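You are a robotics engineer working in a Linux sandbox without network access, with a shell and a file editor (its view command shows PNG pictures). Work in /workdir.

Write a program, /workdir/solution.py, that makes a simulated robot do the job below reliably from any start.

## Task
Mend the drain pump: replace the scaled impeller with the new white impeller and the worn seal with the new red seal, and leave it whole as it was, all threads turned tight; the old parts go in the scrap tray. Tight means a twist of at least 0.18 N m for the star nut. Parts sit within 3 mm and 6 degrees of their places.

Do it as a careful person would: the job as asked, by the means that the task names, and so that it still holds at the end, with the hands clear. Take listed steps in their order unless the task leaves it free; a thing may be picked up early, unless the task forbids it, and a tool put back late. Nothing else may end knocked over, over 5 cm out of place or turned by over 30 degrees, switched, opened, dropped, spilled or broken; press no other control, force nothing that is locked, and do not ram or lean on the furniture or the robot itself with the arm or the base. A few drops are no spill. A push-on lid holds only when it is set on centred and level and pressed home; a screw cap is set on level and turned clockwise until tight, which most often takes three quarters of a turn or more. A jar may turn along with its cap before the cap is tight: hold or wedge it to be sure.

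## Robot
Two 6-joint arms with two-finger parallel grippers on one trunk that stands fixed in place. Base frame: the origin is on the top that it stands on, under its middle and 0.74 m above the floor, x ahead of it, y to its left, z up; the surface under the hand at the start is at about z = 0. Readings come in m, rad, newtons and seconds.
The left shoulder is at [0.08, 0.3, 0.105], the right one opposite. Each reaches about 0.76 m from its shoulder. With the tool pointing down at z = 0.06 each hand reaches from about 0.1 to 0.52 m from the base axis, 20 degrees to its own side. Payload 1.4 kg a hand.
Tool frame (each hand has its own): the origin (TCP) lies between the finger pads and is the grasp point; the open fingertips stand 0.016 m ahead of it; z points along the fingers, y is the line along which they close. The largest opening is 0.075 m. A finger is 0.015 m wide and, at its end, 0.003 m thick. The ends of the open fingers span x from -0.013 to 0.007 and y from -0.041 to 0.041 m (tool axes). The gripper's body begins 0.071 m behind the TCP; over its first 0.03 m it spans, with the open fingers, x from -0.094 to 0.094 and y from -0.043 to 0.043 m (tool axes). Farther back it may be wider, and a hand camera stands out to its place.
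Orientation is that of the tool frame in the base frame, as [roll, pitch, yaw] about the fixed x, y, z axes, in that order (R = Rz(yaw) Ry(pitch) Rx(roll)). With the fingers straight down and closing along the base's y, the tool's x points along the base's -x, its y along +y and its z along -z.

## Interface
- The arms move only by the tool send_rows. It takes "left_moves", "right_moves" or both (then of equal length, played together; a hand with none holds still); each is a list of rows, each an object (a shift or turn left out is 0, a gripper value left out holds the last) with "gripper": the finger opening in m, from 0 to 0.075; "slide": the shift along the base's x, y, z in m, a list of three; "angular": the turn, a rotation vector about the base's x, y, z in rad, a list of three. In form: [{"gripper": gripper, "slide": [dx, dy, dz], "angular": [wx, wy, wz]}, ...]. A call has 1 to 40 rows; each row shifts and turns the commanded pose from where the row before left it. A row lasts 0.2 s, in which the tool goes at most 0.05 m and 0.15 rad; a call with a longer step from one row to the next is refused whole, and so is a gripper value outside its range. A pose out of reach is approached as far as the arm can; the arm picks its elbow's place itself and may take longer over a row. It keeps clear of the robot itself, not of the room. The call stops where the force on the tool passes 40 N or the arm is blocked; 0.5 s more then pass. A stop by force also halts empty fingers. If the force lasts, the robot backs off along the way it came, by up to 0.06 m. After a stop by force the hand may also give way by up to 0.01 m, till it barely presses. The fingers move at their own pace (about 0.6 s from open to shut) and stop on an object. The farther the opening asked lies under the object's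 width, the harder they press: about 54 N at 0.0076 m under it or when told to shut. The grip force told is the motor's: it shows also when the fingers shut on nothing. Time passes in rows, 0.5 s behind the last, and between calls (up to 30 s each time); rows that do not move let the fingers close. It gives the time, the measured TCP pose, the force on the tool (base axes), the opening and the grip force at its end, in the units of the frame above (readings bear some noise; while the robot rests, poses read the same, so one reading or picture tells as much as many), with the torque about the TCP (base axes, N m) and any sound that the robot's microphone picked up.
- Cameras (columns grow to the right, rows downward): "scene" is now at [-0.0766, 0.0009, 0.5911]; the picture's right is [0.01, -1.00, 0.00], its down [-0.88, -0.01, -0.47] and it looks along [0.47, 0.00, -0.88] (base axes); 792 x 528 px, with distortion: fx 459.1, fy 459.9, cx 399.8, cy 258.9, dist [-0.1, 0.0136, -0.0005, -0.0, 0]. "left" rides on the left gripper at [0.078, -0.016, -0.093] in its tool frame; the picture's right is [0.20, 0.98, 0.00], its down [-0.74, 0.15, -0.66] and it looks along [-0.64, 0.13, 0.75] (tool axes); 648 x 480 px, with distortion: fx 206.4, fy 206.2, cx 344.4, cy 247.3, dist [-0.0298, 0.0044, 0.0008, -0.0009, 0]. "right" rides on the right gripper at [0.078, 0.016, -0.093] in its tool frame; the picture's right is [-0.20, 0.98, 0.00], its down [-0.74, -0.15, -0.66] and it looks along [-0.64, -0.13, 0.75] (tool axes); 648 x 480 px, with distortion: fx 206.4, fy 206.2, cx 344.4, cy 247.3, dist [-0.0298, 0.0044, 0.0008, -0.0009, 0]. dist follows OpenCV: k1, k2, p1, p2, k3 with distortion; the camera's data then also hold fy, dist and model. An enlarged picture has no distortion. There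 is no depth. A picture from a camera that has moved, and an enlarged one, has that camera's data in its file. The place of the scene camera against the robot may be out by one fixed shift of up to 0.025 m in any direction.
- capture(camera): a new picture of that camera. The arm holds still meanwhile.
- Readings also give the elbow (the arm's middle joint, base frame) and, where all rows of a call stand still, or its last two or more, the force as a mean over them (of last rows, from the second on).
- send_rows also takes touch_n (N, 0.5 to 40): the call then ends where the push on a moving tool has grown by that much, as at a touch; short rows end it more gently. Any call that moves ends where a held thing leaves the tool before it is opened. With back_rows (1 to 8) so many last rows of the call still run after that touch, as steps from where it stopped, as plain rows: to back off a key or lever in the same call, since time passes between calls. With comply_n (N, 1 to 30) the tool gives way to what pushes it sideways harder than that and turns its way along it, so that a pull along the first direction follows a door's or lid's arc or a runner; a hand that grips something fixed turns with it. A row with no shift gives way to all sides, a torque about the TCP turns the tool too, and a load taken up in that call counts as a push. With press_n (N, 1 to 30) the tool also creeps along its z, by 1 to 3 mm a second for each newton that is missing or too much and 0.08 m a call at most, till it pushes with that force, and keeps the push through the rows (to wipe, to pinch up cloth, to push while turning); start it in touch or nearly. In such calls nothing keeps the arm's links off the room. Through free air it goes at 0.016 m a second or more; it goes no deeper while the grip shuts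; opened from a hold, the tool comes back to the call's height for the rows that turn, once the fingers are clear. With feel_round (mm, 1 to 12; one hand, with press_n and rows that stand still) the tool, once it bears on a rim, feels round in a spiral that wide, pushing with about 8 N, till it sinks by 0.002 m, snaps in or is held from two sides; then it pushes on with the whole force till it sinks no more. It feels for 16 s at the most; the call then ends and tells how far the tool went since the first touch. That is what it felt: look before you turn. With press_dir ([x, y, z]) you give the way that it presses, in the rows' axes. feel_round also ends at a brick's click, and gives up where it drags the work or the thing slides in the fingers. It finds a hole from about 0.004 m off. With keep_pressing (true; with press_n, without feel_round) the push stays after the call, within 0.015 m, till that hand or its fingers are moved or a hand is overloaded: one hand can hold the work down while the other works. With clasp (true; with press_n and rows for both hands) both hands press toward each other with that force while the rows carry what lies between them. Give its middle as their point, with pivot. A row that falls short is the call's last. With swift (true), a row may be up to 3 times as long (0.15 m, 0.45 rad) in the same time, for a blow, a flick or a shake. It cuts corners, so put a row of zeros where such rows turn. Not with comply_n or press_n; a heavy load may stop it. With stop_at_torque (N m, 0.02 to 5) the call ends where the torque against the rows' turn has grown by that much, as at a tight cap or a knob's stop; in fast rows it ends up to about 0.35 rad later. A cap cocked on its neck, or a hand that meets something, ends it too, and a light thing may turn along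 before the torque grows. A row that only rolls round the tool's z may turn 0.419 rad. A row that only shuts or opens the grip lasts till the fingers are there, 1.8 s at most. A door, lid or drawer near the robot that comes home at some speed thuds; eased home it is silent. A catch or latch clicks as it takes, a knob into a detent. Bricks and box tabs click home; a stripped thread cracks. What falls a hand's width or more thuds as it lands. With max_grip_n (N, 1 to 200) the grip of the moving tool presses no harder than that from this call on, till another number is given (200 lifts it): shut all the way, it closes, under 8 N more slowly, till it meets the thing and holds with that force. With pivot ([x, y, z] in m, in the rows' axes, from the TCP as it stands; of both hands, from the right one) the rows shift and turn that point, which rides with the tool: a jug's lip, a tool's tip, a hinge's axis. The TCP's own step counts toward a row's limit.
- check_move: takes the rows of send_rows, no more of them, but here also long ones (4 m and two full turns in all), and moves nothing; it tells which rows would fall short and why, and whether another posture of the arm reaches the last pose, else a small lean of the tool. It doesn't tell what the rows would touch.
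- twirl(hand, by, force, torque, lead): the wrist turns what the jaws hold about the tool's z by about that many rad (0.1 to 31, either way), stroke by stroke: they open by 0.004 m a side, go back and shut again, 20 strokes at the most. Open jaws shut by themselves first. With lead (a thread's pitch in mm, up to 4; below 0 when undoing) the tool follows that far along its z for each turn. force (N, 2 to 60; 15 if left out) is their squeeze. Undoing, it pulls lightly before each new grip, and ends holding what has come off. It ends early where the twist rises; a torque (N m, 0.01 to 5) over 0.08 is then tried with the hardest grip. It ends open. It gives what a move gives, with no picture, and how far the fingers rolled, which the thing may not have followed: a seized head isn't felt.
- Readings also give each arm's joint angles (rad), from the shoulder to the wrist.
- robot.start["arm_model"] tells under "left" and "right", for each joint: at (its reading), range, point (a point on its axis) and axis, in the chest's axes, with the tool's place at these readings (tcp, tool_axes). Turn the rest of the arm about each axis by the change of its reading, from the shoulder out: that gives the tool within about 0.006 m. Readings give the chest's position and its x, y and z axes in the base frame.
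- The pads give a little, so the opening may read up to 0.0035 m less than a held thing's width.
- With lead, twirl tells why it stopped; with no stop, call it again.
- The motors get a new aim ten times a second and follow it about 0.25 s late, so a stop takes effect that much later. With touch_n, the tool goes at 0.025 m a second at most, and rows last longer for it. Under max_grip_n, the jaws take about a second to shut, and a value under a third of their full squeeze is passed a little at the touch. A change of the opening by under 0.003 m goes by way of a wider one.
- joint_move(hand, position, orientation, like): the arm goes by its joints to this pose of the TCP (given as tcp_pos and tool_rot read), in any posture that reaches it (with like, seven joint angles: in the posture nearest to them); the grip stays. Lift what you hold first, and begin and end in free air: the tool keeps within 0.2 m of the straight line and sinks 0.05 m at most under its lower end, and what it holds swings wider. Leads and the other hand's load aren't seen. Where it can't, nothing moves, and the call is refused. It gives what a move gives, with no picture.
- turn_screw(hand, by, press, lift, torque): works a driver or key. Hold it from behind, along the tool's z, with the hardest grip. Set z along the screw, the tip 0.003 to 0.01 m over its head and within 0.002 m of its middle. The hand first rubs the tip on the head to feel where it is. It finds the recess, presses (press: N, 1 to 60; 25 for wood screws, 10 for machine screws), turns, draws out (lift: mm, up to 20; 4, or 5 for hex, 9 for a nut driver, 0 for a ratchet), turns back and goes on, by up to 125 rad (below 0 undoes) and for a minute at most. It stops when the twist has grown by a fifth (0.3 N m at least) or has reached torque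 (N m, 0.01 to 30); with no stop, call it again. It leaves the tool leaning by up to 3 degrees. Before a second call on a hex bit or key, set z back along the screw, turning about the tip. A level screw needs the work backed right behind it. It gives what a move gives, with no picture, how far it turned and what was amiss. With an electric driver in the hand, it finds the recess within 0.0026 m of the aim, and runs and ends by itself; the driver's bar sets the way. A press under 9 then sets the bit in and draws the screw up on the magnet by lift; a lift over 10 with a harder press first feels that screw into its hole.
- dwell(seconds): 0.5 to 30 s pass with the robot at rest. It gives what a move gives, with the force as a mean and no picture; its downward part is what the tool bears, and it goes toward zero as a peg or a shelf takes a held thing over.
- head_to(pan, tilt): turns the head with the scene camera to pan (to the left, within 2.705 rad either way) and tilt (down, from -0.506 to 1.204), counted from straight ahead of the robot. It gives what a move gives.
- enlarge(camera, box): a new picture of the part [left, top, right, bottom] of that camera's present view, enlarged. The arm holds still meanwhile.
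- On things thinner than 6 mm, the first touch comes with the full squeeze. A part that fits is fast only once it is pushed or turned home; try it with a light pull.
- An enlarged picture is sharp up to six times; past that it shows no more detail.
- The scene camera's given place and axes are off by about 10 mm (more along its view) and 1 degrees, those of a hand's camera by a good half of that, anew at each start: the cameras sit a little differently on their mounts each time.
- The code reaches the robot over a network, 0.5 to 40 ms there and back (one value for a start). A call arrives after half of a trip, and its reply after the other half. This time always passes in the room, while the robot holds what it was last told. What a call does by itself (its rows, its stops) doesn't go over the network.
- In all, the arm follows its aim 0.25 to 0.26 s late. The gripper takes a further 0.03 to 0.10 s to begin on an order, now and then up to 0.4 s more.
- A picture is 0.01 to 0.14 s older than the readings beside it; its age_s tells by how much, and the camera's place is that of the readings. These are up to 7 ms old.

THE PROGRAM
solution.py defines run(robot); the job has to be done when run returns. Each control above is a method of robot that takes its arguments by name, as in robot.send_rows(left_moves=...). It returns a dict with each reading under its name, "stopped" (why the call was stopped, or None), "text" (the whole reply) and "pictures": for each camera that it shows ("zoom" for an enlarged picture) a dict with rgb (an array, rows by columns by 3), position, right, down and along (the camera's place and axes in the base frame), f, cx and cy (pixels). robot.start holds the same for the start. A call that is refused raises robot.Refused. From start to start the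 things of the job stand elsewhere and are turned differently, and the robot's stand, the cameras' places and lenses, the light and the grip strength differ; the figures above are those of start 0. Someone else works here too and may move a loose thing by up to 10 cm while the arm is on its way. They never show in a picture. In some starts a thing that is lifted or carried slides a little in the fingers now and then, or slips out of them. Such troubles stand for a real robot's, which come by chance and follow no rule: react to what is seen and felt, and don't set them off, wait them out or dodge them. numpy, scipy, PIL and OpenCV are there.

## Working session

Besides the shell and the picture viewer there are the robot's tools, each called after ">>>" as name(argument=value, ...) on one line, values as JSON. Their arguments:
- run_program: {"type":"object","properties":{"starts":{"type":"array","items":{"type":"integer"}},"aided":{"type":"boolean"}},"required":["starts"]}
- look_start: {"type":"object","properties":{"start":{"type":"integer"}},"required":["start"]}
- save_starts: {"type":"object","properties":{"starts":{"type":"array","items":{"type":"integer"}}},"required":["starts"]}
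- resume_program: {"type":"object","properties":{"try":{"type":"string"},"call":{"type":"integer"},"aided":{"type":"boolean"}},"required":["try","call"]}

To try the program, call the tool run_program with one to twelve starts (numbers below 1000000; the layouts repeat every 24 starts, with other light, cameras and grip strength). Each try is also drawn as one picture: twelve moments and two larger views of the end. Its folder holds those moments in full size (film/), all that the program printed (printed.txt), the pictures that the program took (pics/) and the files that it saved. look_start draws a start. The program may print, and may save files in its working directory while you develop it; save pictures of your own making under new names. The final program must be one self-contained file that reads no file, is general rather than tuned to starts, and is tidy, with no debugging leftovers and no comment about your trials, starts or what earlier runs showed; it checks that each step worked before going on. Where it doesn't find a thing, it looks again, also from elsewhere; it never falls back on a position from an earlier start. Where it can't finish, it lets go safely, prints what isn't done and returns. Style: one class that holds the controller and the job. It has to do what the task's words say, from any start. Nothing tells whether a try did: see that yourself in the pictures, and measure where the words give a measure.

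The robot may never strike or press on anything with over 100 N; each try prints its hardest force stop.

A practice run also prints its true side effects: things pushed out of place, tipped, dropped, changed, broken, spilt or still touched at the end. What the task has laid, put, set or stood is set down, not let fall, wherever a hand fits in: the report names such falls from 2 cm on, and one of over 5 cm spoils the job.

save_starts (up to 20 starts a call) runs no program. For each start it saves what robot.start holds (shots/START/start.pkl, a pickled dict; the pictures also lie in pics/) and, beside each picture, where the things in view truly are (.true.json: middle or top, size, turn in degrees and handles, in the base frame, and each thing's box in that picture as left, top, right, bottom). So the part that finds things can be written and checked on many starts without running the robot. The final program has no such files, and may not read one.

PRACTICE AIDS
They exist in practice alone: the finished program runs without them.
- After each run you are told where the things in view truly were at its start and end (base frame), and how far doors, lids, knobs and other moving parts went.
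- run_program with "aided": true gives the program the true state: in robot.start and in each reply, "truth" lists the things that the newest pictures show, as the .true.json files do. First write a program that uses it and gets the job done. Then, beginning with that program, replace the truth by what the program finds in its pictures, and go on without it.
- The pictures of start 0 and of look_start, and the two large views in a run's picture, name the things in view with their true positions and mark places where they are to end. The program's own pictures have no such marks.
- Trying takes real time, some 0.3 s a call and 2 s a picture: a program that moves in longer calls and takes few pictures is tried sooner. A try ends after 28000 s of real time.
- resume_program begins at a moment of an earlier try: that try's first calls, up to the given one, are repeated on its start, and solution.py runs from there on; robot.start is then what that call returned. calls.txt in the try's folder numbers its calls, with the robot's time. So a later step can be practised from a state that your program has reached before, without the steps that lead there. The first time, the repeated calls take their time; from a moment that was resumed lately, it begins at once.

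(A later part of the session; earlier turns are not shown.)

```bash
cd /workdir; cat src/a_geom.py src/b_parts.py
```

```text
"""Mend the drain pump: strip it, scrap the worn parts, fit the new ones, close it up.

Lengths are in millimetres and angles in radians; poses are 4 x 4 matrices.
"""
import cv2
import numpy as np
from scipy.spatial import ConvexHull
from scipy.spatial.transform import Rotation


# ---------------------------------------------------------------- rigid motions

def turn(vector):
    return cv2.Rodrigues(np.array(vector, float))[0]


def turn_of(rotation):
    skew = (rotation - rotation.T)[[2, 0, 1], [1, 2, 0]] / 2
    sine, cosine = np.linalg.norm(skew), (np.trace(rotation) - 1) / 2
    if cosine < -0.99:
        return Rotation.from_matrix(rotation).as_rotvec()
    return skew * np.arctan2(sine, cosine) / max(sine, 1e-12)


def pose(position=(0, 0, 0), rotation=np.eye(3)):
    matrix = np.eye(4)
    matrix[:3, :3], matrix[:3, 3] = rotation, position
    return matrix


def upright(position, yaw=0.0):
    return pose(position, turn([0, 0, yaw]))


def raised(matrix, height):
    return pose((0, 0, height)) @ matrix


def twist(step):
    return pose(step[:3], turn(step[3:]))


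def twist_of(matrix):
    return np.r_[matrix[:3, 3], turn_of(matrix[:3, :3])]


def inverse(matrix):
    return pose(-matrix[:3, :3].T @ matrix[:3, 3], matrix[:3, :3].T)


def apply(matrix, points):
    return np.asarray(points) @ matrix[:3, :3].T + matrix[:3, 3]


def squared_up(rotation):
    left, _, right = np.linalg.svd(rotation)
    return left @ right


def yaw_of(matrix):
    return np.arctan2(matrix[1, 0] - matrix[0, 1], matrix[0, 0] + matrix[1, 1])


def lean_of(matrix):
    return np.arccos(min(1.0, matrix[2, 2]))


def wrapped(angle, period=2 * np.pi):
    return (angle + period / 2) % period - period / 2


def unit(vectors):
    return vectors / (np.linalg.norm(vectors, axis=-1, keepdims=True) + 1e-12)


# ---------------------------------------------------------------- shapes

def around(radius, z, count, at=(0, 0), lobes=0.0):
    angle = (np.arange(count) + 0.5) * 2 * np.pi / count
    radius = radius - lobes * np.cos(6 * angle)
    return np.c_[at[0] + radius * np.cos(angle), at[1] + radius * np.sin(angle), np.full(count, z)]


def outline(points):
    """A closed curve as rows of a point and its tangent."""
    return np.c_[points, unit(np.roll(points, -1, 0) - np.roll(points, 1, 0))]


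def circle(radius, z, count, at=(0, 0), lobes=0.0):
    return outline(around(radius, z, count, at, lobes))


def segment(start, end, count):
    start, span = np.array(start, float), np.subtract(end, start)
    return np.c_[start + (np.arange(count)[:, None] + 0.5) / count * span, np.tile(unit(span), (count, 1))]


def rectangle(x0, x1, y, z, count, corner=0.0):
    return np.vstack([segment((x, corner - y, z), (x, y - corner, z), count) for x in (x0, x1)]
                     + [segment((x0 + corner, s, z), (x1 - corner, s, z), count) for s in (-y, y)])


def spun(rows, angles):
    """Copies of points, or of points with tangents, turned about z."""
    rows = np.asarray(rows, float)
    return np.vstack([(rows.reshape(-1, 3) @ turn([0, 0, a]).T).reshape(rows.shape) for a in angles])


def tube(radius, z0, z1, at=(0, 0), bore=0.0):
    return ("tube", np.array(at, float), z0, z1, bore, radius)


def hull(corners):
    return ("hull", ConvexHull(corners).equations)


def box(low, high, yaw=0.0):
    corners = [(x, y, z) for x in (low[0], high[0]) for y in (low[1], high[1]) for z in (low[2], high[2])]
    return hull(spun(corners, [yaw]))


def lathe(profile, count, at=(0, 0), lobes=0.0):
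    """The corners of an (r, z) profile that runs anticlockwise, each with the normals of its two faces."""
    faces = unit(np.diff(np.array(profile, float), axis=0))
    rows = []
    for (radius, z), *pair in zip(profile[1:], faces, faces[1:]):
        curve = circle(radius, z, count, at, lobes)
        outward = np.cross(curve[:, 3:], (0, 0, 1))
        rows.append(np.hstack([curve] + [outward * dz - (0, 0, dr) for dr, dz in pair]))
    return np.vstack(rows)


def shape(curves=(), rims=(), rods=(), solids=(), **more):
    """What a camera sees of a thing: curves always, rims and rods (start, end, radius, count) in outline only."""
    return dict(curves=np.vstack([np.empty((0, 6)), *curves]), rims=np.vstack([np.empty((0, 12)), *rims]),
                rods=list(rods), solids=list(solids), **more)


def edges_from(thing, eye):
    rims = thing["rims"]
    toward = eye - rims[:, :3]
    rows = [thing["curves"], rims[(toward * rims[:, 6:9]).sum(1) * (toward * rims[:, 9:]).sum(1) < 0, :6]]
    for start, end, radius, count in thing["rods"]:
        axis = segment(start, end, count)
        toward = eye - axis[0, :3]
        toward -= axis[0, 3:] * (toward @ axis[0, 3:])
        cosine = min(1.0, radius / np.linalg.norm(toward))
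        aside = np.cross(axis[0, 3:], unit(toward)) * np.sqrt(1 - cosine ** 2)
        rows += [axis + np.r_[radius * (cosine * unit(toward) + side * aside), 0, 0, 0] for side in (1, -1)]
    return np.vstack(rows)


def through_disc(start, step, radius):
    a, b = (step * step).sum(1) + 1e-12, (start * step).sum(1)
    square = b * b - a * ((start * start).sum(1) - radius ** 2)
    root = np.sqrt(np.maximum(square, 0))
    return np.where(square > 0, (-b - root) / a, 9e9), np.where(square > 0, (root - b) / a, 9e9)


def hidden(points, eye, solids, skin):
    """Which points have a solid, shrunk by skin, between them and the eye."""
    ray = eye - points + 1e-9
    blocked = np.zeros(len(points), bool)
    for kind, *size in solids:
        if kind == "tube":
            at, z0, z1, bore, radius = size
            ends = (np.array([[z0 + skin], [z1 - skin]]) - points[:, 2]) / ray[:, 2]
            enter, leave = through_disc(points[:, :2] - at, ray[:, :2], radius - skin)
            enter, leave = np.maximum(enter, ends.min(0)).clip(0), np.minimum(leave, ends.max(0)).clip(None, 1)
            hit = leave > enter
            if bore:
                first, last = through_disc(points[:, :2] - at, ray[:, :2], bore + skin)
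                hit &= (enter < first) | (leave > last)
        else:
            normals, offsets = size[0][:, :3].T, size[0][:, 3]
            rate = ray @ normals
            meet = -(points @ normals + offsets + skin) / rate
            hit = np.where(rate >= 0, meet, 1).min(1).clip(None, 1) > np.where(rate < 0, meet, 0).max(1).clip(0)
        blocked |= hit
    return blocked


def distance_to(points, solids):
    """A lower bound of each point's distance from the solids; negative inside."""
    nearest = np.full(len(points), 1e3)
    for kind, *size in solids:
        if kind == "tube":
            at, z0, z1, bore, radius = size
            out = np.linalg.norm(points[:, :2] - at, axis=1)
            gap = np.max([out - radius, bore - out if bore else out - radius, z0 - points[:, 2], points[:, 2] - z1], 0)
        else:
            gap = (points @ size[0][:, :3].T + size[0][:, 3]).max(1)
        nearest = np.minimum(nearest, gap)
    return nearest


# ---------------------------------------------------------------- the gripper and the parts

FINGER_CORNERS = np.array([[7.2, 2.5, 15.5], [7.4, 7.4, -12.0], [6.6, -0.1, 15.0], [-3.8, 0.1, 15.3], [-16.8, 0.1, 0.8],
                           [-52.1, 2.6, -38.0], [7.55, 22.0, -47.3], [-9, 0.1, 9.5], [7.3, 22.8, -48.7],
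                           [6.3, 24.0, -70.1]])
FINGER_EDGES = [(-1, 0, 1, 14), (1, 0, 1, 14), (-1, 0, 2, 2), (1, 0, 2, 2), (1, 2, 3, 5), (1, 3, 4, 10), (1, 4, 5, 14),
                (-1, 7, 4, 6), (-1, 4, 5, 14), (-1, 1, 6, 14), (1, 1, 8, 14), (1, 8, 9, 10)]
FINGER_SECTIONS = [(15.5, -4, 2.5), (-12, -29, 7.4), (-70, -82, 30)]  # z, rearmost x, thickness


def finger_shape(hand, width):
    mirror = 1 if hand == "left" else -1
    corners = FINGER_CORNERS + [0, width / 2, 0]
    return shape([segment(*corners[[a, b]] * [1, side * mirror, 1], count) for side, a, b, count in FINGER_EDGES])


def finger_solids(width):
    return [hull([(x, side * (width / 2 + y), z) for z, rear, thick in FINGER_SECTIONS[k:k + 2]
                  for x in (rear, 7.4) for y in (0, thick)]) for side in (1, -1) for k in (0, 1)]


THIRDS = np.radians([0, 120, 240])
STUDS = spun([(58, 0, 0)], THIRDS)[:, :2]


def gripper_points(width):
    """Points all over the fingers, the gripper's body and its camera, in the tool's frame."""
    z = np.linspace(15.5, -70, 15)
    rear, thick = (np.interp(-z, [-s[0] for s in FINGER_SECTIONS], [s[k] for s in FINGER_SECTIONS]) for k in (1, 2))
    fingers = [np.c_[rear + (7.4 - rear) * a, side * (width / 2 + thick * b), z]
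               for side in (1, -1) for a in np.linspace(0, 1, 5) for b in (0, 0.5 + a / 2)]
    body = [(x, y, -71) for x in np.linspace(-94, 94, 15) for y in np.linspace(-1, 1, 9) * (66 if x < 10 else 36)]
    return np.vstack(fingers + [body, np.add(body, (0, 0, -30))])


def on_x(points, height):
    """Points made round the z axis, laid round a level axis along x instead."""
    return points[:, [2, 0, 1]] + (0, 0, height)


def patch(xs, ys, z):
    return np.array([(x, y, z) for x in xs for y in ys], float)


SEAL_SECTION = [(24.7, 0), (27.3, 0), (28.45, 1.15), (28.45, 4.5), (27.3, 5.65), (24.7, 5.65), (23.4, 4.35), (23.4, 1.3)]
ARM_OF_RING = np.vstack([segment((26, y, 3.85), (49, y, 3.85), 10) for y in (-6.95, 6.95)]
                        + [circle(3.75, 3.85, 12, (58, 0)), circle(10.05, 3.85, 28, (58, 0))[np.r_[:10, 18:28]]])

# colour: what marks show and gaps do not. period: the turn that leaves it looking the same, 0 if any does.
# grip: height of the TCP above its foot. entry: how far above its seat it first meets the pump.
PUMP = shape(
    curves=[rectangle(-89.6, 79.8, 84.65, 11.9, 30), circle(20.3, 67.5, 30)]
    + [circle(5.05, 13.2, 16, (x, y)) for x in (-81, 71) for y in (-76, 76)]
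    + [circle(r, z, count, at) for at in STUDS for r, z, count in ((8, 88.5, 20), (2, 103.5, 8))],
    rods=[((*at, 14), (*at, 80), 4.85, 14) for at in STUDS],
    solids=[tube(25.5, 12, 56), tube(23.2, 56, 67, bore=20.3), box((-52, -16, 12), (-44, 16, 82)),
            box((-20, -28, 12), (52, 28, 46)), box((-89.6, -84.6, 0), (79.8, 84.6, 11.9))]
    + [tube(r, z0, z1, at) for at in STUDS for r, z0, z1 in ((4.85, 12, 86), (8, 85.5, 88.5), (3, 88, 103.5))],
    colour="pale", period=2 * np.pi, marks=rectangle(-82, 72, 77, 12, 6, 10)[:, :3],
    gaps=rectangle(-100, 90, 95, 12, 6)[:, :3])
NUT = shape(
    rims=[lathe([(0, 12), (11.6, 12), (13, 13.7), (13, 23.65), (11.15, 26), (0, 26)], 60, lobes=0.92),
          lathe([(0, 0), (7.5, 0), (7.5, 12)], 24)],
    solids=[tube(7.5, 0, 12), tube(12, 13, 24), tube(10.3, 24, 26)],
    colour="dark", period=np.pi / 3, marks=np.vstack([around(9, 22, 10), around(4, 22, 4)]), gaps=around(21, 16, 14),
    grip=21, width=25.2, opening=40, entry=11.5, body=around(14, 26, 12))
RING = shape(
    curves=[circle(24.55, 18, 48), circle(18.75, 18, 48), spun(ARM_OF_RING, THIRDS)],
    solids=[tube(24.5, 0, 17.9, bore=18.8)] + [box((22, -7, 0), (50, 7, 3.8), a) for a in THIRDS]
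    + [tube(10, 0, 3.8, at, 3.8) for at in STUDS],
    colour="pale", period=2 * np.pi / 3,
    marks=np.vstack([around(21.6, 18, 12), spun(patch((40, 46, 51, 65), (-3, 3), 4), THIRDS)]),
    gaps=spun(np.vstack([patch((44, 58), (-18, 18), 4), patch((-42, -58), (-10, 10), 4)]), THIRDS),
    grip=23, width=49.5, opening=64, entry=34,
    body=np.vstack([around(25, 18, 12), spun(patch((38, 52, 67), (-9, 9), 4), THIRDS)]))
HOUSING = shape(
    curves=[circle(13.9, 61, 48), circle(18.1, 59.2, 48), circle(28.6, 25.5, 60), circle(28.6, 0, 60),
            outline(on_x(around(8.7, -65.7, 24), 12.2))],
    rods=[((0, 0, 29), (0, 0, 58), 18.1, 8), ((0, 0, 2), (0, 0, 24), 28.6, 6), ((-31, 0, 12.2), (-55, 0, 12.2), 9, 12)],
    solids=[tube(18, 25, 59), tube(28.4, 0, 25.3), hull(on_x(np.vstack([around(9, x, 12) for x in (-65, 0)]), 12.2))],
    colour="cream", period=2 * np.pi,
    marks=np.vstack([around(23, 27, 12), patch((-38, -46, -54, -60), (-4, 4), 16)]),
    gaps=np.vstack([around(44, 22, 12)[np.r_[:5, 7:12]], patch((-50, -60), (-19, 19), 12)]),
    grip=55, width=35.5, opening=52, entry=19, body=np.vstack([around(29, 27, 14), patch((-44, -66), (-10, 10), 22)]))
SEAL = shape(
    rims=[lathe(SEAL_SECTION + SEAL_SECTION[:2], 60)], solids=[tube(27.3, 1.3, 4.3, bore=24.7)],
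    colour="red", period=0, marks=around(26, 4, 20), gaps=np.vstack([around(16, 4, 8), around(36, 4, 12)]),
    grip=11.5, width=56, opening=68, entry=11.5, body=around(29, 5, 14))
IMPELLER = shape(
    rims=[lathe([(0, 34), (19.05, 34), (19.05, 37), (0, 37)], 48), lathe([(0, 0), (8, 0), (10, 2), (10, 34)], 24),
          lathe([(6, 37), (6, 53), (5, 54), (0, 54)], 20)],
    rods=[((0, 0, 3), (0, 0, 32), 10, 10)],
    solids=[tube(9.8, 2, 34), tube(18.9, 34, 37), tube(5.8, 37, 53)],
    colour="white", period=0, marks=np.vstack([around(15, 39, 12), around(7, 42, 6)]), gaps=around(27, 39, 16),
    grip=62, width=11.5, opening=26, entry=31, body=around(19, 46, 10))
TRAY = shape(
    curves=[rectangle(-85, 85, 60, 30, 20, 12)], solids=[box((-85, -60, 0), (85, 60, 4))]
    + [box((-85, 56, 0), (85, 60, 29.5), a) for a in (0, np.pi)] + [box((81, -60, 0), (85, 60, 29.5), a) for a in (0, np.pi)],
    colour="yellow", period=np.pi, marks=rectangle(-78, 78, 53, 28, 7)[:, :3], gaps=rectangle(-94, 94, 69, 24, 7)[:, :3])
STAND = shape(
    curves=[rows for s in (1, -1) for rows in (
        segment((33, 200 * s, 2), (87, 200 * s, 2), 16), segment((26, 340 * s, 2), (26, 390 * s, 2), 8),
        *[segment((x, 208 * s, 2), (x, 260 * s, 2), 12) for x in (26, 94)],
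        *[circle(3.1, 2, 6, (x, y * s)) for x in (40, 80) for y in (210, 250)])])
STAND_SOLIDS = [tube(55, 0, 60), tube(48, 0, 600), tube(52, 0, 140, (60, 300)), tube(52, 0, 140, (60, -300))]

# Each part's shape and its seat on the pump.
NUTS = ["first nut", "second nut", "third nut"]
PARTS = {name: (NUT, pose((*at, 92))) for name, at in zip(NUTS, STUDS)} | {
    "clamp ring": (RING, pose((0, 0, 88.1))), "housing": (HOUSING, pose((0, 0, 61))),
    "worn seal": (SEAL, pose((0, 0, 56.3))), "red seal": (SEAL, pose((0, 0, 56.3))),
    "scaled impeller": (IMPELLER, pose((0, 0, 26))), "white impeller": (IMPELLER, pose((0, 0, 26))),
    "scrap tray": (TRAY, None)}
SPARE_BLOCK_HEIGHT = 17.6

# Ranges of blueness, greenness and brightness, as logarithms and relative to the table top.
COLOURS = dict(
    table=((-0.17, 0.15), (-0.07, 0.07), (-0.7, 0.4)), pale=((-0.8, -0.2), (-0.1, 0.1), (-0.45, 1)),
    white=((-0.62, -0.22), (-0.08, 0.08), (-0.1, 1)), cream=((-0.9, -0.42), (-0.05, 0.14), (-0.4, 1)),
    dark=((-0.7, -0.1), (-0.1, 0.1), (-3, -0.4)), red=((-4, -0.85), (-2, -0.2), (-1, 1)),
    yellow=((-4, -1.0), (0.2, 2), (-1, 1)))
```

```bash
cd /workdir; cat src/c_vision.py src/d_arm.py; cat dev/harness.py build.py
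```

```text
# ---------------------------------------------------------------- fitting shapes to pictures

def view_of(picture):
    """An undistorted picture with its camera's data."""
    rgb = picture["rgb"].astype(np.float32)
    axes = squared_up(np.column_stack([picture["right"], picture["down"], picture["along"]]))
    return dict(rgb=rgb, f=float(picture["f"]), centre=np.array([picture["cx"], picture["cy"]], float),
                size=np.array(rgb.shape[1::-1]), camera=pose(np.array(picture["position"]) * 1e3, axes), slopes={})


def project(view, points):
    return points[..., :2] / np.maximum(points[..., 2:], 1.0) * view["f"] + view["centre"]


def sample(image, pixels):
    rows = pixels.reshape(len(pixels), -1, 2).astype(np.float32)
    return cv2.remap(image, rows, None, cv2.INTER_LINEAR).reshape(*pixels.shape[:-1], -1)


def edge_strength(view, pixels, normals, blur):
    """The picture's slope across and along each edge, at a row of pixels for each edge point."""
    if blur not in view["slopes"]:
        smooth = cv2.GaussianBlur(np.sqrt(view["rgb"] + 4) * 16, (0, 0), blur)
        view["slopes"][blur] = [cv2.Sobel(smooth, cv2.CV_32F, *order) / 8 for order in ((1, 0), (0, 1))]
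    gx, gy = (sample(slope, pixels) for slope in view["slopes"][blur])
    nx, ny = normals.T[:, :, None, None].astype(np.float32)
    return np.linalg.norm(gx * nx + gy * ny, axis=-1), np.linalg.norm(gy * nx - gx * ny, axis=-1)


def visible_edges(view, thing, placed, others):
    """placed takes the thing into the camera's frame; others are (solids, placed) that may hide it."""
    eye = inverse(placed)[:3, 3]
    edges = edges_from(thing, eye)
    points = apply(placed, edges[:, :3])
    pixels = project(view, points)
    seen = (points[:, 2] > 20) & ((pixels > 3) & (pixels < view["size"] - 4)).all(1)
    seen &= ~hidden(edges[:, :3], eye, thing["solids"], 0.25)
    for solids, other in others:
        back = inverse(other)
        seen &= ~hidden(apply(back, points), back[:3, 3], solids, -0.7)
    return edges[seen]


def drawn(view, edges, placed):
    pixels = project(view, apply(placed, edges[:, :3]))
    along = unit(project(view, apply(placed, edges[:, :3] + 0.1 * edges[:, 3:])) - pixels)
    return pixels, np.c_[-along[:, 1], along[:, 0]]


def nearest_edges(view, pixels, normals, reach):
    """How far along its normal each point finds an edge in the picture, and how surely."""
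    blur = 1.0 if reach < 5 else 1.5
    steps = np.arange(-reach - 1, reach + 1.1, 0.5)
    across, along = edge_strength(view, pixels[:, None] + steps[:, None] * normals[:, None], normals, blur)
    middle = across[:, 1:-1]
    peak = (middle >= across[:, :-2]) & (middle > across[:, 2:]) & (middle > 1.5 / blur) & (middle > 2 * along[:, 1:-1])
    merit = np.where(peak, np.sqrt(middle) * np.exp(-1.5 * (steps[1:-1] / reach) ** 2), 0)
    best, found = merit.argmax(1) + 1, merit.max(1) > 0
    before, top, after = (across[np.arange(len(best)), best + k] for k in (-1, 0, 1))
    offset = steps[best] + 0.25 * (before - after) / np.minimum(before - 2 * top + after, -1e-6)
    return np.where(found, offset, 0), np.where(found, top * blur / (top * blur + 4), 0)


def refine(view, thing, placed, others, spread, expected=None, reaches=(8, 6, 4, 3, 2, 2)):
    """Pull a shape onto the picture's edges; gives its pose, the share of edges met and the fit's covariance."""
    expected = placed if expected is None else expected
    prior = np.diag(1 / np.square(spread))
    for reach in reaches:
        edges = visible_edges(view, thing, placed, others)
        if len(edges) < 20:
            return placed, 0.0, np.linalg.inv(prior)
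        pixels, normals = drawn(view, edges, placed)
        offset, sureness = nearest_edges(view, pixels, normals, reach)
        targets = pixels + normals * offset[:, None]
        for _ in range(3):
            points = apply(placed, edges[:, :3])
            miss = ((targets - project(view, points)) * normals).sum(1)
            pull = np.c_[normals, -(normals * points[:, :2]).sum(1) / points[:, 2]] @ placed[:3, :3]
            pull *= view["f"] / points[:, 2:]
            jacobian = np.c_[pull, np.cross(edges[:, :3], pull)]
            weighted = jacobian.T * sureness / (1 + (miss / (0.3 * reach)) ** 2) ** 2
            covariance = np.linalg.inv(weighted @ jacobian + prior)
            placed = placed @ twist(covariance @ (weighted @ miss - prior @ twist_of(inverse(expected) @ placed)))
    return placed, float(np.mean((sureness > 0) & (np.abs(miss) < 1.2))), covariance


def edge_support(view, pixels, normals, blur):
    across, along = edge_strength(view, pixels, normals, blur)
    clean = np.maximum(across - 1.5 * along, 0)
    return (clean / (clean + 2)).mean(0)


def slide(view, thing, guesses, others, span, keep):
    """Slide each guessed pose up to span pixels over the picture; gives the best few."""
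    steps = np.arange(-span, span + 0.1, max(2, span / 16))
    shifts = np.stack(np.meshgrid(steps, steps), -1).reshape(-1, 2)
    found = []
    for placed in guesses:
        edges = visible_edges(view, thing, placed, others)
        if len(edges) >= 20:
            edges = edges[::len(edges) // 150 + 1]
            pixels, normals = drawn(view, edges, placed)
            support = edge_support(view, pixels[:, None] + shifts, normals, 2.5)
            middle = apply(placed, edges[:, :3]).mean(0)
            ray = unit(np.r_[(project(view, middle) + shifts[support.argmax()] - view["centre"]) / view["f"], 1])
            found.append((support.max(), pose(rotation=turn(np.cross(unit(middle), ray))) @ placed))
    return [placed for _, placed in sorted(found, key=lambda item: -item[0])[:keep]]


def best_fit(view, thing, guesses, others, spread, expected=None):
    fits = [refine(view, thing, placed, others, spread, expected) for placed in guesses]
    return max(fits, key=lambda fit: fit[1], default=(expected, 0.0, None))


def tints(rgb):
    red, green, blue = np.log(cv2.GaussianBlur(rgb.astype(np.float32), (0, 0), 0.8) + 3).transpose(2, 0, 1)
    return np.dstack([blue - red, green - (red + blue) / 2, (red + green + blue) / 3])


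def table_tint(rgb):
    """The tint of the blue table top, which fills much of a picture; other colours are judged against it."""
    pixels = tints(rgb).reshape(-1, 3)
    bluish = pixels[(pixels[:, 0] > 0.1) & (np.abs(pixels[:, 1]) < 0.1) & (pixels[:, 2] > 4)]
    return np.median(bluish[np.abs(bluish[:, 0] - np.percentile(bluish[:, 0], 85)) < 0.08], axis=0)


def colour_map(view, colour):
    """How well each pixel matches a colour, from 0 to 1."""
    tint, (low, high) = tints(view["rgb"]) - view["table"], np.array(COLOURS[colour], np.float32).T
    return (np.minimum(tint - low, high - tint) / (0.1, 0.04, 0.16) + 0.5).clip(0, 1).min(-1).astype(np.float32)


def colour_at(view, matches, points):
    return sample(matches, project(view, apply(inverse(view["camera"]), points)))[..., 0]


def colour_spots(view, thing, level, middle, half, keep):
    """The upright poses within half of middle at which the picture's colours agree best with a thing."""
    matches, step = colour_map(view, thing["colour"]), 2.0
    size = np.abs(thing["gaps"][:, :2]).max() * 1.5 // step + 1
    xs, ys = (middle[k] + step * np.arange(-size - half[k] // step, size + half[k] // step + 1) for k in (0, 1))
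    flat = np.stack(np.meshgrid(xs, ys, [level + np.median(thing["marks"][:, 2])], indexing="ij"), -1)[:, :, 0]
    above = cv2.GaussianBlur(colour_at(view, matches, flat), (0, 0), 0.8)
    yaws = np.arange(0, thing["period"], 0.1) if thing["period"] > 2 else np.zeros(1)
    scores = []
    for yaw in yaws:
        kernel = np.zeros((int(2 * size + 1),) * 2, np.float32)
        for points, weight in ((thing["marks"], 1), (thing["gaps"], -1)):
            np.add.at(kernel, tuple(np.rint(spun(points, [yaw])[:, :2] / step + size).astype(int).T), weight / len(points))
        scores.append(cv2.matchTemplate(above, kernel, cv2.TM_CCORR))
    scores, spots = np.array(scores), []
    for _ in range(keep):
        k, i, j = np.unravel_index(scores.argmax(), scores.shape)
        spots.append((scores[k, i, j], upright((xs[i + int(size)], ys[j + int(size)], level), yaws[k])))
        alike = np.abs(wrapped(yaws - yaws[k], max(thing["period"], 1))) < 0.6
        scores[alike, max(0, i - 7):i + 8, max(0, j - 7):j + 8] = -1
    return spots


# ---------------------------------------------------------------- arm kinematics

JOINTS = [0, 1, 3, 4, 5, 6]
DOWN = np.diag([-1.0, 1.0, -1.0])
PINCH = 11.0


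def arm_from(start, hand):
    model, chest = start["arm_model"][hand], np.array(start["chest position"])
    return dict(at=np.array(model["at"])[JOINTS], range=np.array(model["range"])[JOINTS],
                points=(np.array(model["point"])[JOINTS] + chest) * 1e3, axes=unit(np.array(model["axis"])[JOINTS]),
                tool=pose((np.array(model["tcp"]) + chest) * 1e3, squared_up(np.array(model["tool_axes"]).T)))


def forward(arm, joints):
    """The tool's pose, with a point on each joint's axis and its direction."""
    rotation, shift, points, axes = np.eye(3), np.zeros(3), [], []
    for point, axis, angle in zip(arm["points"], arm["axes"], joints - arm["at"]):
        points.append(rotation @ point + shift)
        axes.append(rotation @ axis)
        rotation = rotation @ turn(axis * angle)
        shift = points[-1] - rotation @ point
    return pose(shift, rotation) @ arm["tool"], np.array(points), np.array(axes)


def bearing(arm, position):
    x, y = position[:2] - arm["points"][0, :2]
    return np.arctan2(y, x)


def wrist_of(arm, tool):
    """The tool's lean (a level rotation vector) and roll, seen from the arm's own plane."""
    rotation = turn([0, 0, -bearing(arm, tool[:3, 3])]) @ tool[:3, :3] @ DOWN
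    roll = yaw_of(rotation)
    return np.r_[turn_of(rotation @ turn([0, 0, -roll]))[:2], roll]


def tool_at(arm, position, wrist):
    return pose(position, turn([0, 0, bearing(arm, position)]) @ turn([*wrist[:2], 0]) @ turn([0, 0, wrist[2]]) @ DOWN)


def joints_for(arm, tool):
    """Joint angles for a pose, limits aside, and the least room left to any limit."""
    joints = np.array([-bearing(arm, tool[:3, 3]), 0.1, 1.7, 1.3, np.pi / 2, wrist_of(arm, tool)[2]])
    weights = np.array([1, 1, 1, 200, 200, 200])
    for _ in range(25):
        reached, points, axes = forward(arm, joints)
        miss = np.r_[tool[:3, 3] - reached[:3, 3], turn_of(tool[:3, :3] @ reached[:3, :3].T)] * weights
        if np.abs(miss).max() < 1e-2:
            return joints, np.minimum(joints - arm["range"][:, 0], arm["range"][:, 1] - joints).min()
        jacobian = np.c_[np.cross(axes, reached[:3, 3] - points), axes] * weights
        step = np.linalg.solve(jacobian @ jacobian.T + 10 * np.eye(6), jacobian @ miss)
        joints = joints + step / max(1, np.abs(step).max() / 0.5)
    return joints, -1.0


def between(first, last, length, angle=0.13):
    """Poses from first (left out) to last, no farther apart than length and angle."""
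    shift, spin = last[:3, 3] - first[:3, 3], turn_of(last[:3, :3] @ first[:3, :3].T)
    count = int(max(np.linalg.norm(shift) / length, np.linalg.norm(spin) / angle)) + 1
    return [pose(first[:3, 3] + shift * t, turn(spin * t) @ first[:3, :3]) for t in np.arange(1, count + 1) / count]


def grip_pose(part, where, yaw, tilt):
    """The tool on a part that stands at where, tilted about the line between the pads."""
    rotation = turn([0, 0, yaw]) @ turn([0, -tilt, 0]) @ DOWN
    return pose(where[:3, 3] + (0, 0, part["grip"] - PINCH), rotation) @ pose((0, 0, -PINCH))


def nearest_turn(part, goal, now):
    """The goal, turned as near to the part's present yaw as its symmetry allows."""
    gap = yaw_of(now) - yaw_of(goal)
    return goal @ upright((0, 0, 0), gap - (wrapped(gap, part["period"]) if part["period"] > 2 else 0))



import pickle, traceback, time
np.set_printoptions(suppress=True, precision=1, linewidth=220, sign=" ")
class Spy:
    def __init__(s, robot): s.__dict__.update(r=robot, start=robot.start, Refused=robot.Refused, log=[], tag="", job=None)
    def __getattr__(s, name):
        def call(**k):
            r = getattr(s.r, name)(**k); j = s.job
            s.log.append(dict(name=name, tag=s.tag, k=k, r={a: b for a, b in r.items() if a not in ("pictures", "truth")},
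                pics={c: {a: b for a, b in p.items() if a != "rgb"} for c, p in r.get("pictures", {}).items()},
                job=pickle.dumps(state(j, False)) if r.get("pictures") else None, truth=r.get("truth")))
            return r
        return call
def state(j, full=True):
    d = {k: v for k, v in j.__dict__.items() if k not in ("robot", "out") and (full or k not in ("free", "tall"))}
    d["reading"] = {k: v for k, v in d["reading"].items() if k not in ("pictures", "truth", "arm_model")}
    return d
class Dev(PumpRepair):
    def note(s, *a): print("%d/%.0f" % (s.base + len(s.robot.log), s.reading["clock"]), *["%.2f" % x if isinstance(x, float) else x for x in a], file=s.out, flush=True)
    def skip(s, label):
        if label in s.past: return True
        s.note("=====", label); s.calls = s.base + len(s.robot.log)
        pickle.dump(state(s), open("cp_%d.pkl" % s.calls, "wb")); s.past.append(label)
        if label == STOP: raise KeyboardInterrupt
def run(robot):
    spy = Spy(robot); t0 = time.time()
    if RESUME:
        j = Dev.__new__(Dev); j.__dict__.update(pickle.load(open(RESUME, "rb"))); j.robot = spy; j.base = j.calls; j.reading.update(robot.start)
    else:
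        j = Dev(spy); j.past = []; j.base = 0
    spy.job = j; j.out = open("out.txt", "w")
    try: j.work()
    except KeyboardInterrupt: pass
    except Exception: j.note(traceback.format_exc()); print(traceback.format_exc()[-400:])
    finally:
        j.note("END real %.0f" % (time.time() - t0)); pickle.dump(spy.log, open("log.pkl", "wb")); pickle.dump(state(j), open("end.pkl", "wb"))
import sys,glob,re
src=''.join(open(f).read() for f in sorted(glob.glob('/workdir/src/[a-e]_*.py')))
a=dict(x.split('=',1) for x in sys.argv[1:] if '=' in x)
if 'final' in sys.argv:
    src=''.join(l for l in src.splitlines(True) if not l.rstrip().endswith('#D'))
else:
    src+='\nRESUME=%r; STOP=%r\n'%(a.get('resume'),a.get('stop'))+open('/workdir/dev/harness.py').read()
    if 'extra' in a: src+=open(a['extra']).read()
compile(src,'s','exec'); open('/workdir/solution.py','w').write(src)
```

```bash
cd /workdir; sed -n 1,400p src/e_job.py
```

```text
# ---------------------------------------------------------------- the job

HANDS = ("left", "right")
TRAVEL_HEIGHT = 185.0
GRIP_FORCE = 25
STROKE = 2.0  # the wrist rolls this far to either side
PITCH = 1.0
CELL = 4.0
MAP_X, MAP_Y = np.arange(-100, 620, CELL), np.arange(-820, 820, CELL)


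class PumpRepair:
    """Both arms' controller and the job. LookupError asks for another try at a step, RuntimeError ends the job."""

    def __init__(self, robot):
        self.robot = robot
        self.reading = dict(robot.start)
        self.lenses = {name: {k: v for k, v in picture.items() if k != "rgb"} | {"size": picture["rgb"].shape[1::-1]}
                       for name, picture in robot.start["pictures"].items()}
        self.arms = {hand: arm_from(robot.start, hand) for hand in HANDS}
        self.command = {hand: self.reckoned(hand) for hand in HANDS}
        # What each arm's own reckoning is off by: six joint angles, then a shift.
        self.error = {hand: np.zeros(9) for hand in HANDS}
        self.doubt = {hand: np.diag([0.03] * 6 + [3.0] * 3) ** 2 for hand in HANDS}
        self.eye = {}
        self.table = {}
        self.scene_fix = np.eye(4)
        self.pump = None
        self.where = {}
        self.fitted = NUTS + ["clamp ring", "housing", "worn seal", "scaled impeller"]
        self.free = np.zeros((len(MAP_X), len(MAP_Y)), bool)
        self.tall = None
        self.hand = self.main = None
        self.held = self.grasp = None

    # ------------------------------------------------------------ moving

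    def reckoned(self, hand):
        rotation = Rotation.from_euler("xyz", self.reading[hand + "_tool_rot"]).as_matrix()
        return pose(np.array(self.reading[hand + "_tcp_pos"]) * 1e3, rotation)

    def to_true(self, hand, reckoned):
        arm, error = self.arms[hand], self.error[hand]
        return pose(error[6:]) @ forward(arm, joints_for(arm, reckoned)[0] + error[:6])[0]

    def to_reckoned(self, hand, tool):
        arm, error = self.arms[hand], self.error[hand]
        return forward(arm, joints_for(arm, pose(-error[6:]) @ tool)[0] - error[:6])[0]

    def tool(self):
        return self.to_true(self.hand, self.reckoned(self.hand))

    def aim(self):
        return self.to_true(self.hand, self.command[self.hand])

    def width(self):
        return self.reading[self.hand + "_gripper_width"] * 1e3

    def room(self, hand, tool):
        arm, error = self.arms[hand], self.error[hand]
        joints, room = joints_for(arm, pose(-error[6:]) @ tool)
        joints = joints - error[:6]
        return room if room <= -1 else np.minimum(joints - arm["range"][:, 0], arm["range"][:, 1] - joints).min()

    def rows(self, hand, steps):
        """Rows for steps that are poses, or finger openings."""
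        rows, last = [], self.command[hand]
        for step in steps:
            if np.isscalar(step):
                rows.append({"gripper": step / 1e3})
            else:
                step = self.to_reckoned(hand, step)
                rows.append({"slide": ((step[:3, 3] - last[:3, 3]) / 1e3).tolist(),
                             "angular": turn_of(step[:3, :3] @ last[:3, :3].T).tolist()})
                last = step
        return rows, last

    def play(self, steps, **options):
        """Run the steps; gives the reason if the robot stopped short."""
        hand = self.hand
        for first in range(0, len(steps), 40):
            rows, last = self.rows(hand, steps[first:first + 40])
            reply = self.robot.send_rows(**{hand + "_moves": rows}, **options)
            self.reading.update(reply)
            short = reply["stopped"] or ("out of reach" in reply["text"] or "would meet" in reply["text"]) and "out of reach"
            self.command[hand] = self.reckoned(hand) if short else last
            if short:
                self.note("short", short, reply["text"].split("\n")[-1])  #D
            if self.held and self.width() < PARTS[self.held][0]["width"] - 5:
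                raise LookupError(f"the {self.held} slipped out of the fingers")
            if short:
                return short
        return None

    def move(self, goal, length=8.0):
        stopped = self.play(between(self.aim(), goal, length) + [goal])
        if stopped:
            raise LookupError(f"the {self.hand} arm was stopped: {stopped}")

    def squeeze(self, name):
        """Close the fingers on a part and make sure that it is between them."""
        self.play([0], max_grip_n=GRIP_FORCE)
        if abs(self.width() - PARTS[name][0]["width"]) > 3:
            raise LookupError(f"the fingers missed the {name}")

    def release(self, opening):
        self.held = None
        self.play([opening])

    def eased(self, hand, tool):
        """The pose, leaning outward as far as the wrist needs to get there."""
        arm = self.arms[hand]
        for _ in range(4):
            excess = joints_for(arm, tool)[0][3] - self.error[hand][3] - arm["range"][3, 1] + 0.05
            if excess < 0.005:
                break
            tool = tool_at(arm, tool[:3, 3], wrist_of(arm, tool) - (0, 0.6 * excess + 0.005, 0))
        return tool

    def route(self, hand, start, goal):
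        """Straight up, across above everything and round the mast and the arm's foot, then straight down."""
        arm = self.arms[hand]
        tops = [raised(end, max(0, TRAVEL_HEIGHT - end[2, 3])) for end in (start, goal)]
        first, last = (np.r_[top[:3, 3], wrist_of(arm, top)] for top in tops)
        across = []
        for t in np.linspace(0, 1, int(max(np.abs(last - first) / (25, 25, 25, 0.2, 0.2, 0.2))) + 2):
            point = first + t * (last - first)
            for centre, keep in ((np.zeros(2), 150), (arm["points"][0, :2], 210)):
                keep = min(keep, *(np.linalg.norm(end[:2] - centre) + 300 * u for end, u in ((first, t), (last, 1 - t))))
                point[:2] = centre + unit(point[:2] - centre) * max(keep, np.linalg.norm(point[:2] - centre))
            across.append(tool_at(arm, point[:3], point[3:]))
        corners = between(start, tops[0], 22)[:-1] + across + across[-1:] + between(tops[1], goal, 22)
        corners = [start] + [self.eased(hand, corner) for corner in corners]
        return [step for pair in zip(corners, corners[1:]) for step in between(*pair, 38)]

    def travel(self, goal, opening=None):
        steps = self.route(self.hand, self.aim(), goal)
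        if opening is not None:
            steps.insert(int(np.argmax([step[2, 3] > TRAVEL_HEIGHT - 1 for step in steps])) + 1, opening)
        stopped = self.play(steps + steps[-1:] * 2)
        if stopped:
            raise LookupError(f"the {self.hand} arm was stopped: {stopped}")
        self.take_up_slack()

    def take_up_slack(self):
        """In free air, a hand that rests far from its command shows that the command was cut short."""
        gap = twist_of(inverse(self.command[self.hand]) @ self.reckoned(self.hand))
        if np.linalg.norm(gap[:3]) > 8 or np.linalg.norm(gap[3:]) > 0.06:
            self.note("slack", gap)  #D
            self.command[self.hand] = self.reckoned(self.hand)

    def allowed(self, hand, stops):
        """Whether the arm can visit these poses in turn without meeting the robot itself."""
        steps = []
        for start, goal in zip([self.to_true(hand, self.command[hand])] + stops, stops):
            steps += self.route(hand, start, goal)[::-1][::3 * len(stops)][::-1]
        reply = self.robot.check_move(**{hand + "_moves": self.rows(hand, steps[:40])[0]})
        self.note("allowed", reply["text"][:150]) if "short" in reply["text"] else None  #D
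        return "fall short" not in reply["text"]

    def perch(self, hand, outward, radius=250.0, lean=0.25):
        """A pose above the table, at a bearing that is counted away from the other arm."""
        arm = self.arms[hand]
        angle = outward if hand == "left" else -outward
        position = arm["points"][0, :2] + radius * np.array([np.cos(angle), np.sin(angle)])
        return tool_at(arm, np.r_[position, TRAVEL_HEIGHT], (0, -lean, 0))

    def rest(self):
        self.travel(self.perch(self.hand, 1.0), 75)

    def use(self, hand):
        """Put the arm that worked last aside and get this one ready."""
        if self.hand not in (None, hand):
            self.rest()
        self.hand = hand
        if hand not in self.eye:
            self.calibrate()

    # ------------------------------------------------------------ seeing

    def picture(self, camera, window=None, tag=""):
        window = [0, 0, *self.lenses[camera]["size"]] if window is None else window
        self.robot.tag = tag  #D
        view = view_of(self.robot.enlarge(camera=camera, box=[int(edge) for edge in window])["pictures"]["zoom"])
        if camera not in self.table:
            self.table[camera] = table_tint(view["rgb"])
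        view["table"], view["fingers"] = self.table[camera], []
        if camera == "scene":
            view["camera"] = view["camera"] @ self.scene_fix
        elif camera in self.eye:
            view["camera"] = self.tool() @ inverse(self.eye[camera])
            view["fingers"] = [(finger_solids(self.width()), self.eye[camera])]
        return view

    def close_up(self, camera, points, tag=""):
        """An enlarged picture of the part of a camera's view that holds these points, given in its own frame."""
        lens = self.lenses[camera]
        size, points = np.array(lens["size"]), points[points[:, 2] > 20]
        if len(points) == 0:
            return self.picture(camera, None, tag)
        pixels = (points[:, :2] / points[:, 2:] * lens["f"] + (lens["cx"], lens["cy"])).clip(0, size)
        half = size * np.clip(((np.ptp(pixels, axis=0) + 24) / size).max(), 0.22, 1) / 2
        middle = ((pixels.min(0) + pixels.max(0)) / 2).clip(half, size - half)
        return self.picture(camera, np.r_[middle - half, middle + half], tag)

    def look_at(self, points, tag=""):
        return self.close_up(self.hand, apply(self.eye[self.hand] @ inverse(self.tool()), points), tag)

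    def hiders(self, view, but, camera=None):
        """All that may hide a thing in a picture, as solids with their poses in the camera's frame."""
        into = inverse(view["camera"] if camera is None else camera)
        others = [(PARTS[name][0]["solids"], into @ self.where[name]) for name in self.fitted if name != but]
        if but != "pump":
            others.append((PUMP["solids"], into @ self.pump))
        if self.held not in (None, but) and view["fingers"]:
            others.append((PARTS[self.held][0]["solids"], self.eye[self.hand] @ self.grasp))
        return others + view["fingers"]

    def calibrate(self):
        """Find where the hand's camera truly sits, by the fingers, and how far the arm is off, by the pump."""
        hand, arm = self.hand, self.arms[self.hand]
        toward = bearing(arm, self.pump[:3, 3]) * (1 if hand == "left" else -1)
        for outward in (toward + 0.7, toward + 1.2, 1.0, 0.0):
            self.travel(self.perch(hand, outward, 220, 0.2), 75)
            view = self.picture(hand, [170, 170, 540, 444], "finger")
            fingers, given = finger_shape(hand, self.width()), inverse(view["camera"]) @ self.reckoned(hand)
            edges = visible_edges(view, fingers, given, ())
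            steps = np.arange(-15, 15.1, 1.5)
            shifts = np.stack(np.meshgrid(steps, steps, steps), -1).reshape(-1, 3)
            support = edge_support(view, project(view, apply(given, edges[:, None, :3] + shifts)),
                                   drawn(view, edges, given)[1], 3.0)
            guesses = [given @ pose(shifts[k]) for k in np.argsort(-support)[:5]]
            eye, share, _ = best_fit(view, fingers, guesses, (), [10] * 3 + [0.005] * 3)
            self.note("eye", share, twist_of(inverse(given) @ eye))  #D
            if share > 0.75:
                break
        else:
            raise RuntimeError(f"the {hand} camera does not show its fingers")
        self.eye[hand] = eye
        reach, sightings = np.linalg.norm(self.pump[:2, 3] - arm["points"][0, :2]), 0
        for short, roll in ((30, 0.0), (-20, 0.9), (-20, -0.9), (60, 0.0), (0, 0.0)):
            self.travel(self.perch(hand, toward, max(reach - short, 170), 0.15) @ upright((0, 0, 0), roll))
            view = self.picture(hand, tag="calib")
            if self.sight_pump(view, lost=sightings == 0):
                self.map_table(view)
                sightings += 1
            if sightings == 3:
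                return
        raise RuntimeError(f"the {hand} camera does not find the pump")

    def sight_pump(self, view, lost=False):
        """Place the camera by the pump in its picture, and learn from that how far the arm is off."""
        hand, arm, error = self.hand, self.arms[self.hand], self.error[self.hand]
        placed = inverse(view["camera"]) @ self.pump
        spread, share = [20] * 3 + [0.06] * 3, 0
        for span in (70,) if lost else (0, 30):
            others = self.hiders(view, "pump")
            tries = [(z, a) for z in (-10, 0, 10) for a in np.arange(-3, 4) * 0.04] if lost else [(0, 0)]
            guesses = [placed @ upright((0, 0, z), a) for z, a in tries]
            fit = best_fit(view, PUMP, slide(view, PUMP, guesses, others, span, 6) if span else guesses, others, spread)
            if fit[1] > 0:
                others = self.hiders(view, "pump", self.pump @ inverse(fit[0]))
                seen, share, covariance = refine(view, PUMP, fit[0], others, spread, reaches=(4, 3, 2, 2))
            if share > 0.7:
                break
        if share < 0.6:
            self.note("pump not seen", share)  #D
            return False
        view["camera"] = self.pump @ inverse(seen)
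        self.doubt[hand] += np.diag([0.0015] * 6 + [0.5] * 3) ** 2
        joints, before = joints_for(arm, self.reckoned(hand))[0], error.copy()
        for _ in range(2):
            tool, points, axes = forward(arm, joints + error[:6])
            miss = twist_of(inverse(self.pump) @ view["camera"] @ self.eye[hand] @ inverse(pose(error[6:]) @ tool) @ self.pump)
            self.note("pump q%.2f" % share, "miss", miss * [1, 1, 1, 57, 57, 57]) if _ == 0 else None  #D
            jacobian = np.c_[np.r_[np.cross(axes, self.pump[:3, 3] - points), np.eye(3)] @ self.pump[:3, :3],
                             np.r_[axes, np.zeros((3, 3))] @ self.pump[:3, :3]].T
            noise = covariance + np.diag([0.4] * 3 + [0.002] * 3) ** 2
            gain = self.doubt[hand] @ jacobian.T @ np.linalg.inv(jacobian @ self.doubt[hand] @ jacobian.T + noise)
            error[:] = before + gain @ (miss + jacobian @ (error - before))
        self.doubt[hand] -= gain @ jacobian @ self.doubt[hand]
        return True

    def look_at_pump(self, tag="pump"):
        """A picture of the pump and the fingers, with the camera placed by the pump."""
        points = np.vstack([apply(self.pump, PUMP["curves"][:, :3]), apply(self.tool(), around(32, 0, 8))])
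        for view in (lambda: self.look_at(points, tag), lambda: self.picture(self.hand, tag=tag)):
            view = view()
            if self.sight_pump(view):
                return view
        raise LookupError("the pump is not in sight")

    def sight_part(self, view, name, expected, spread, span=0):
        """Fit a part near its expected pose; gives its pose and the share of its edges that were met."""
        part, others = PARTS[name][0], self.hiders(view, name)
        placed = inverse(view["camera"]) @ expected
        guesses = [placed @ upright((0, 0, 0), a) for a in (np.arange(4) * np.pi / 12 if part is NUT else [0])]
        if span:
            guesses += slide(view, part, [guess @ pose((0, 0, z)) for guess in guesses for z in (-5, 0, 5)], others, span, 4)
        spread = [spread[0]] * 2 + [spread[1]] + [spread[2]] * 2 + [1.0 if part is NUT else 0.1]
        placed, share, _ = best_fit(view, part, guesses, others, spread, placed)
        return view["camera"] @ placed, share

    def sight_held(self, view):
        """Measure how the part sits in the fingers; gives its pose."""
        tool = view["camera"] @ self.eye[self.hand]
        seen, share = self.sight_part(view, self.held, tool @ self.grasp, (1.5, 1.5, 0.015))
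        if share < 0.6:
            seen, share = self.sight_part(view, self.held, tool @ self.grasp, (6, 6, 0.15), 30)
        self.note("held q%.2f" % share, "moved", twist_of(inverse(self.grasp) @ inverse(tool) @ seen) * [1, 1, 1, 57, 57, 57])  #D
        if share > 0.4:
            self.grasp = inverse(tool) @ seen
        return tool @ self.grasp

    def spot(self, view, name, middle, half):
        """Look for a loose thing by its colours and edges; gives how sure that is, and its pose."""
        part, found = PARTS[name][0], [(0.0, None)]
        level = SPARE_BLOCK_HEIGHT if name == "red seal" else 0.0
        for colours, where in colour_spots(view, part, level, middle, half, 4):
            if colours > 0.35:
                seen, share = self.sight_part(view, name, where, (15, 5, 0.02), 12)
                taken = any(PARTS[other][0] is part and np.linalg.norm(place[:2, 3] - seen[:2, 3]) < 15
                            for other, place in self.where.items() if other != name)
                if not taken:
                    found.append((colours * share, upright(seen[:3, 3], yaw_of(seen))))
        return max(found, key=lambda item: item[0])

    def map_table(self, view):
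        """Mark where a picture shows the bare table."""
        self.free |= colour_at(view, colour_map(view, "table"), patch(MAP_X, MAP_Y, 0).reshape(*self.free.shape, 3)) > 0.5

    def find_pump(self):
        """Place the scene camera by the arms' base plates, then find the pump in its picture."""
        view = self.picture("scene", tag="scene")
        given = inverse(view["camera"])
        guesses = slide(view, STAND, [given @ pose((0, 0, z)) for z in (-25, -12, 0, 12, 25)], (), 40, 3)
        placed, share, _ = best_fit(view, STAND, guesses, (), [20] * 3 + [0.02] * 3)
        self.note("stand", share, twist_of(view["camera"] @ placed))  #D
        view["camera"] = inverse(placed) if share > 0.5 else view["camera"]
        best, dark = (0.0, None), colour_map(view, "dark")
        for _, where in colour_spots(view, PUMP, 0, (200, 0), (250, 600), 8):
            placed = inverse(view["camera"]) @ where
            others = [(PARTS[name][0]["solids"], placed @ PARTS[name][1]) for name in self.fitted]
            guesses = slide(view, PUMP, [placed @ pose((0, 0, z)) for z in (-20, 0, 20)], others, 8, 1)
            placed, share, _ = best_fit(view, PUMP, guesses, others, (30, 30, 10, 0.015, 0.015, 0.2), placed)
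            heads = np.array([apply(view["camera"] @ placed @ PARTS[name][1], NUT["marks"]) for name in NUTS])
            best = max(best, (share * colour_at(view, dark, heads).mean(), placed), key=lambda item: item[0])
        if best[0] < 0.35:
            return None
        seen = view["camera"] @ best[1]
        self.pump = upright((*seen[:2, 3], 0), yaw_of(seen))
        self.note("pump", best[0], twist_of(seen) * [1, 1, 1, 57, 57, 57])  #D
        self.where = {name: self.pump @ PARTS[name][1] for name in self.fitted}
        view["camera"] = self.pump @ inverse(best[1])
        self.scene_fix = self.scene_fix @ given @ view["camera"]
        return view

    def views(self):
        """Pictures of the whole table from one place after another."""
        yield self.picture("scene", tag="scene")
        for hand in (self.hand, *(other for other in HANDS if other != self.hand)):
            self.use(hand)
            for outward, radius in ((-1.0, 220), (-0.1, 200), (0.9, 200), (-0.6, 330), (-1.7, 200), (1.7, 200)):
                self.travel(self.perch(hand, outward, radius), 75)
                yield self.picture(hand, tag="sweep")

    def search(self, names, views):
        """Find loose things anywhere on the table, taking no more pictures than needed."""
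        sure = dict.fromkeys(names, 0.0)
        for view in views:
            self.map_table(view)
            for name in names:
                if sure[name] < 0.55:
                    merit, where = self.spot(view, name, (200, 0), (280, 720))
                    self.note("search", name, merit, None if where is None else where[:3, 3])  #D
                    if merit > max(sure[name], 0.3):
                        sure[name], self.where[name] = merit, where
            if min(sure.values()) >= 0.55:
                return
        for name in names:
            if not sure[name]:
                raise RuntimeError(f"the {name} is nowhere to be seen")

    def survey(self):
        """Find the pump, the spares and the tray, and map the table round them."""
        for attempt, pan in enumerate((None, None, 0.5, -0.5)):
            if pan is not None:
                self.reading.update(self.robot.head_to(pan=pan, tilt=1.05))
            first = self.find_pump()
            for self.hand in HANDS if attempt == 0 else ():
                self.rest()
            if first is not None:
                break
        else:
            raise RuntimeError("the pump is nowhere to be seen")
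        self.hand = None
        views = [first, self.picture("scene", tag="scene")]
        self.main = min(HANDS, key=lambda hand: np.linalg.norm(self.arms[hand]["points"][0] - self.pump[:3, 3]))
        self.use(self.main)
        for outward in (0.0, 0.9):
```

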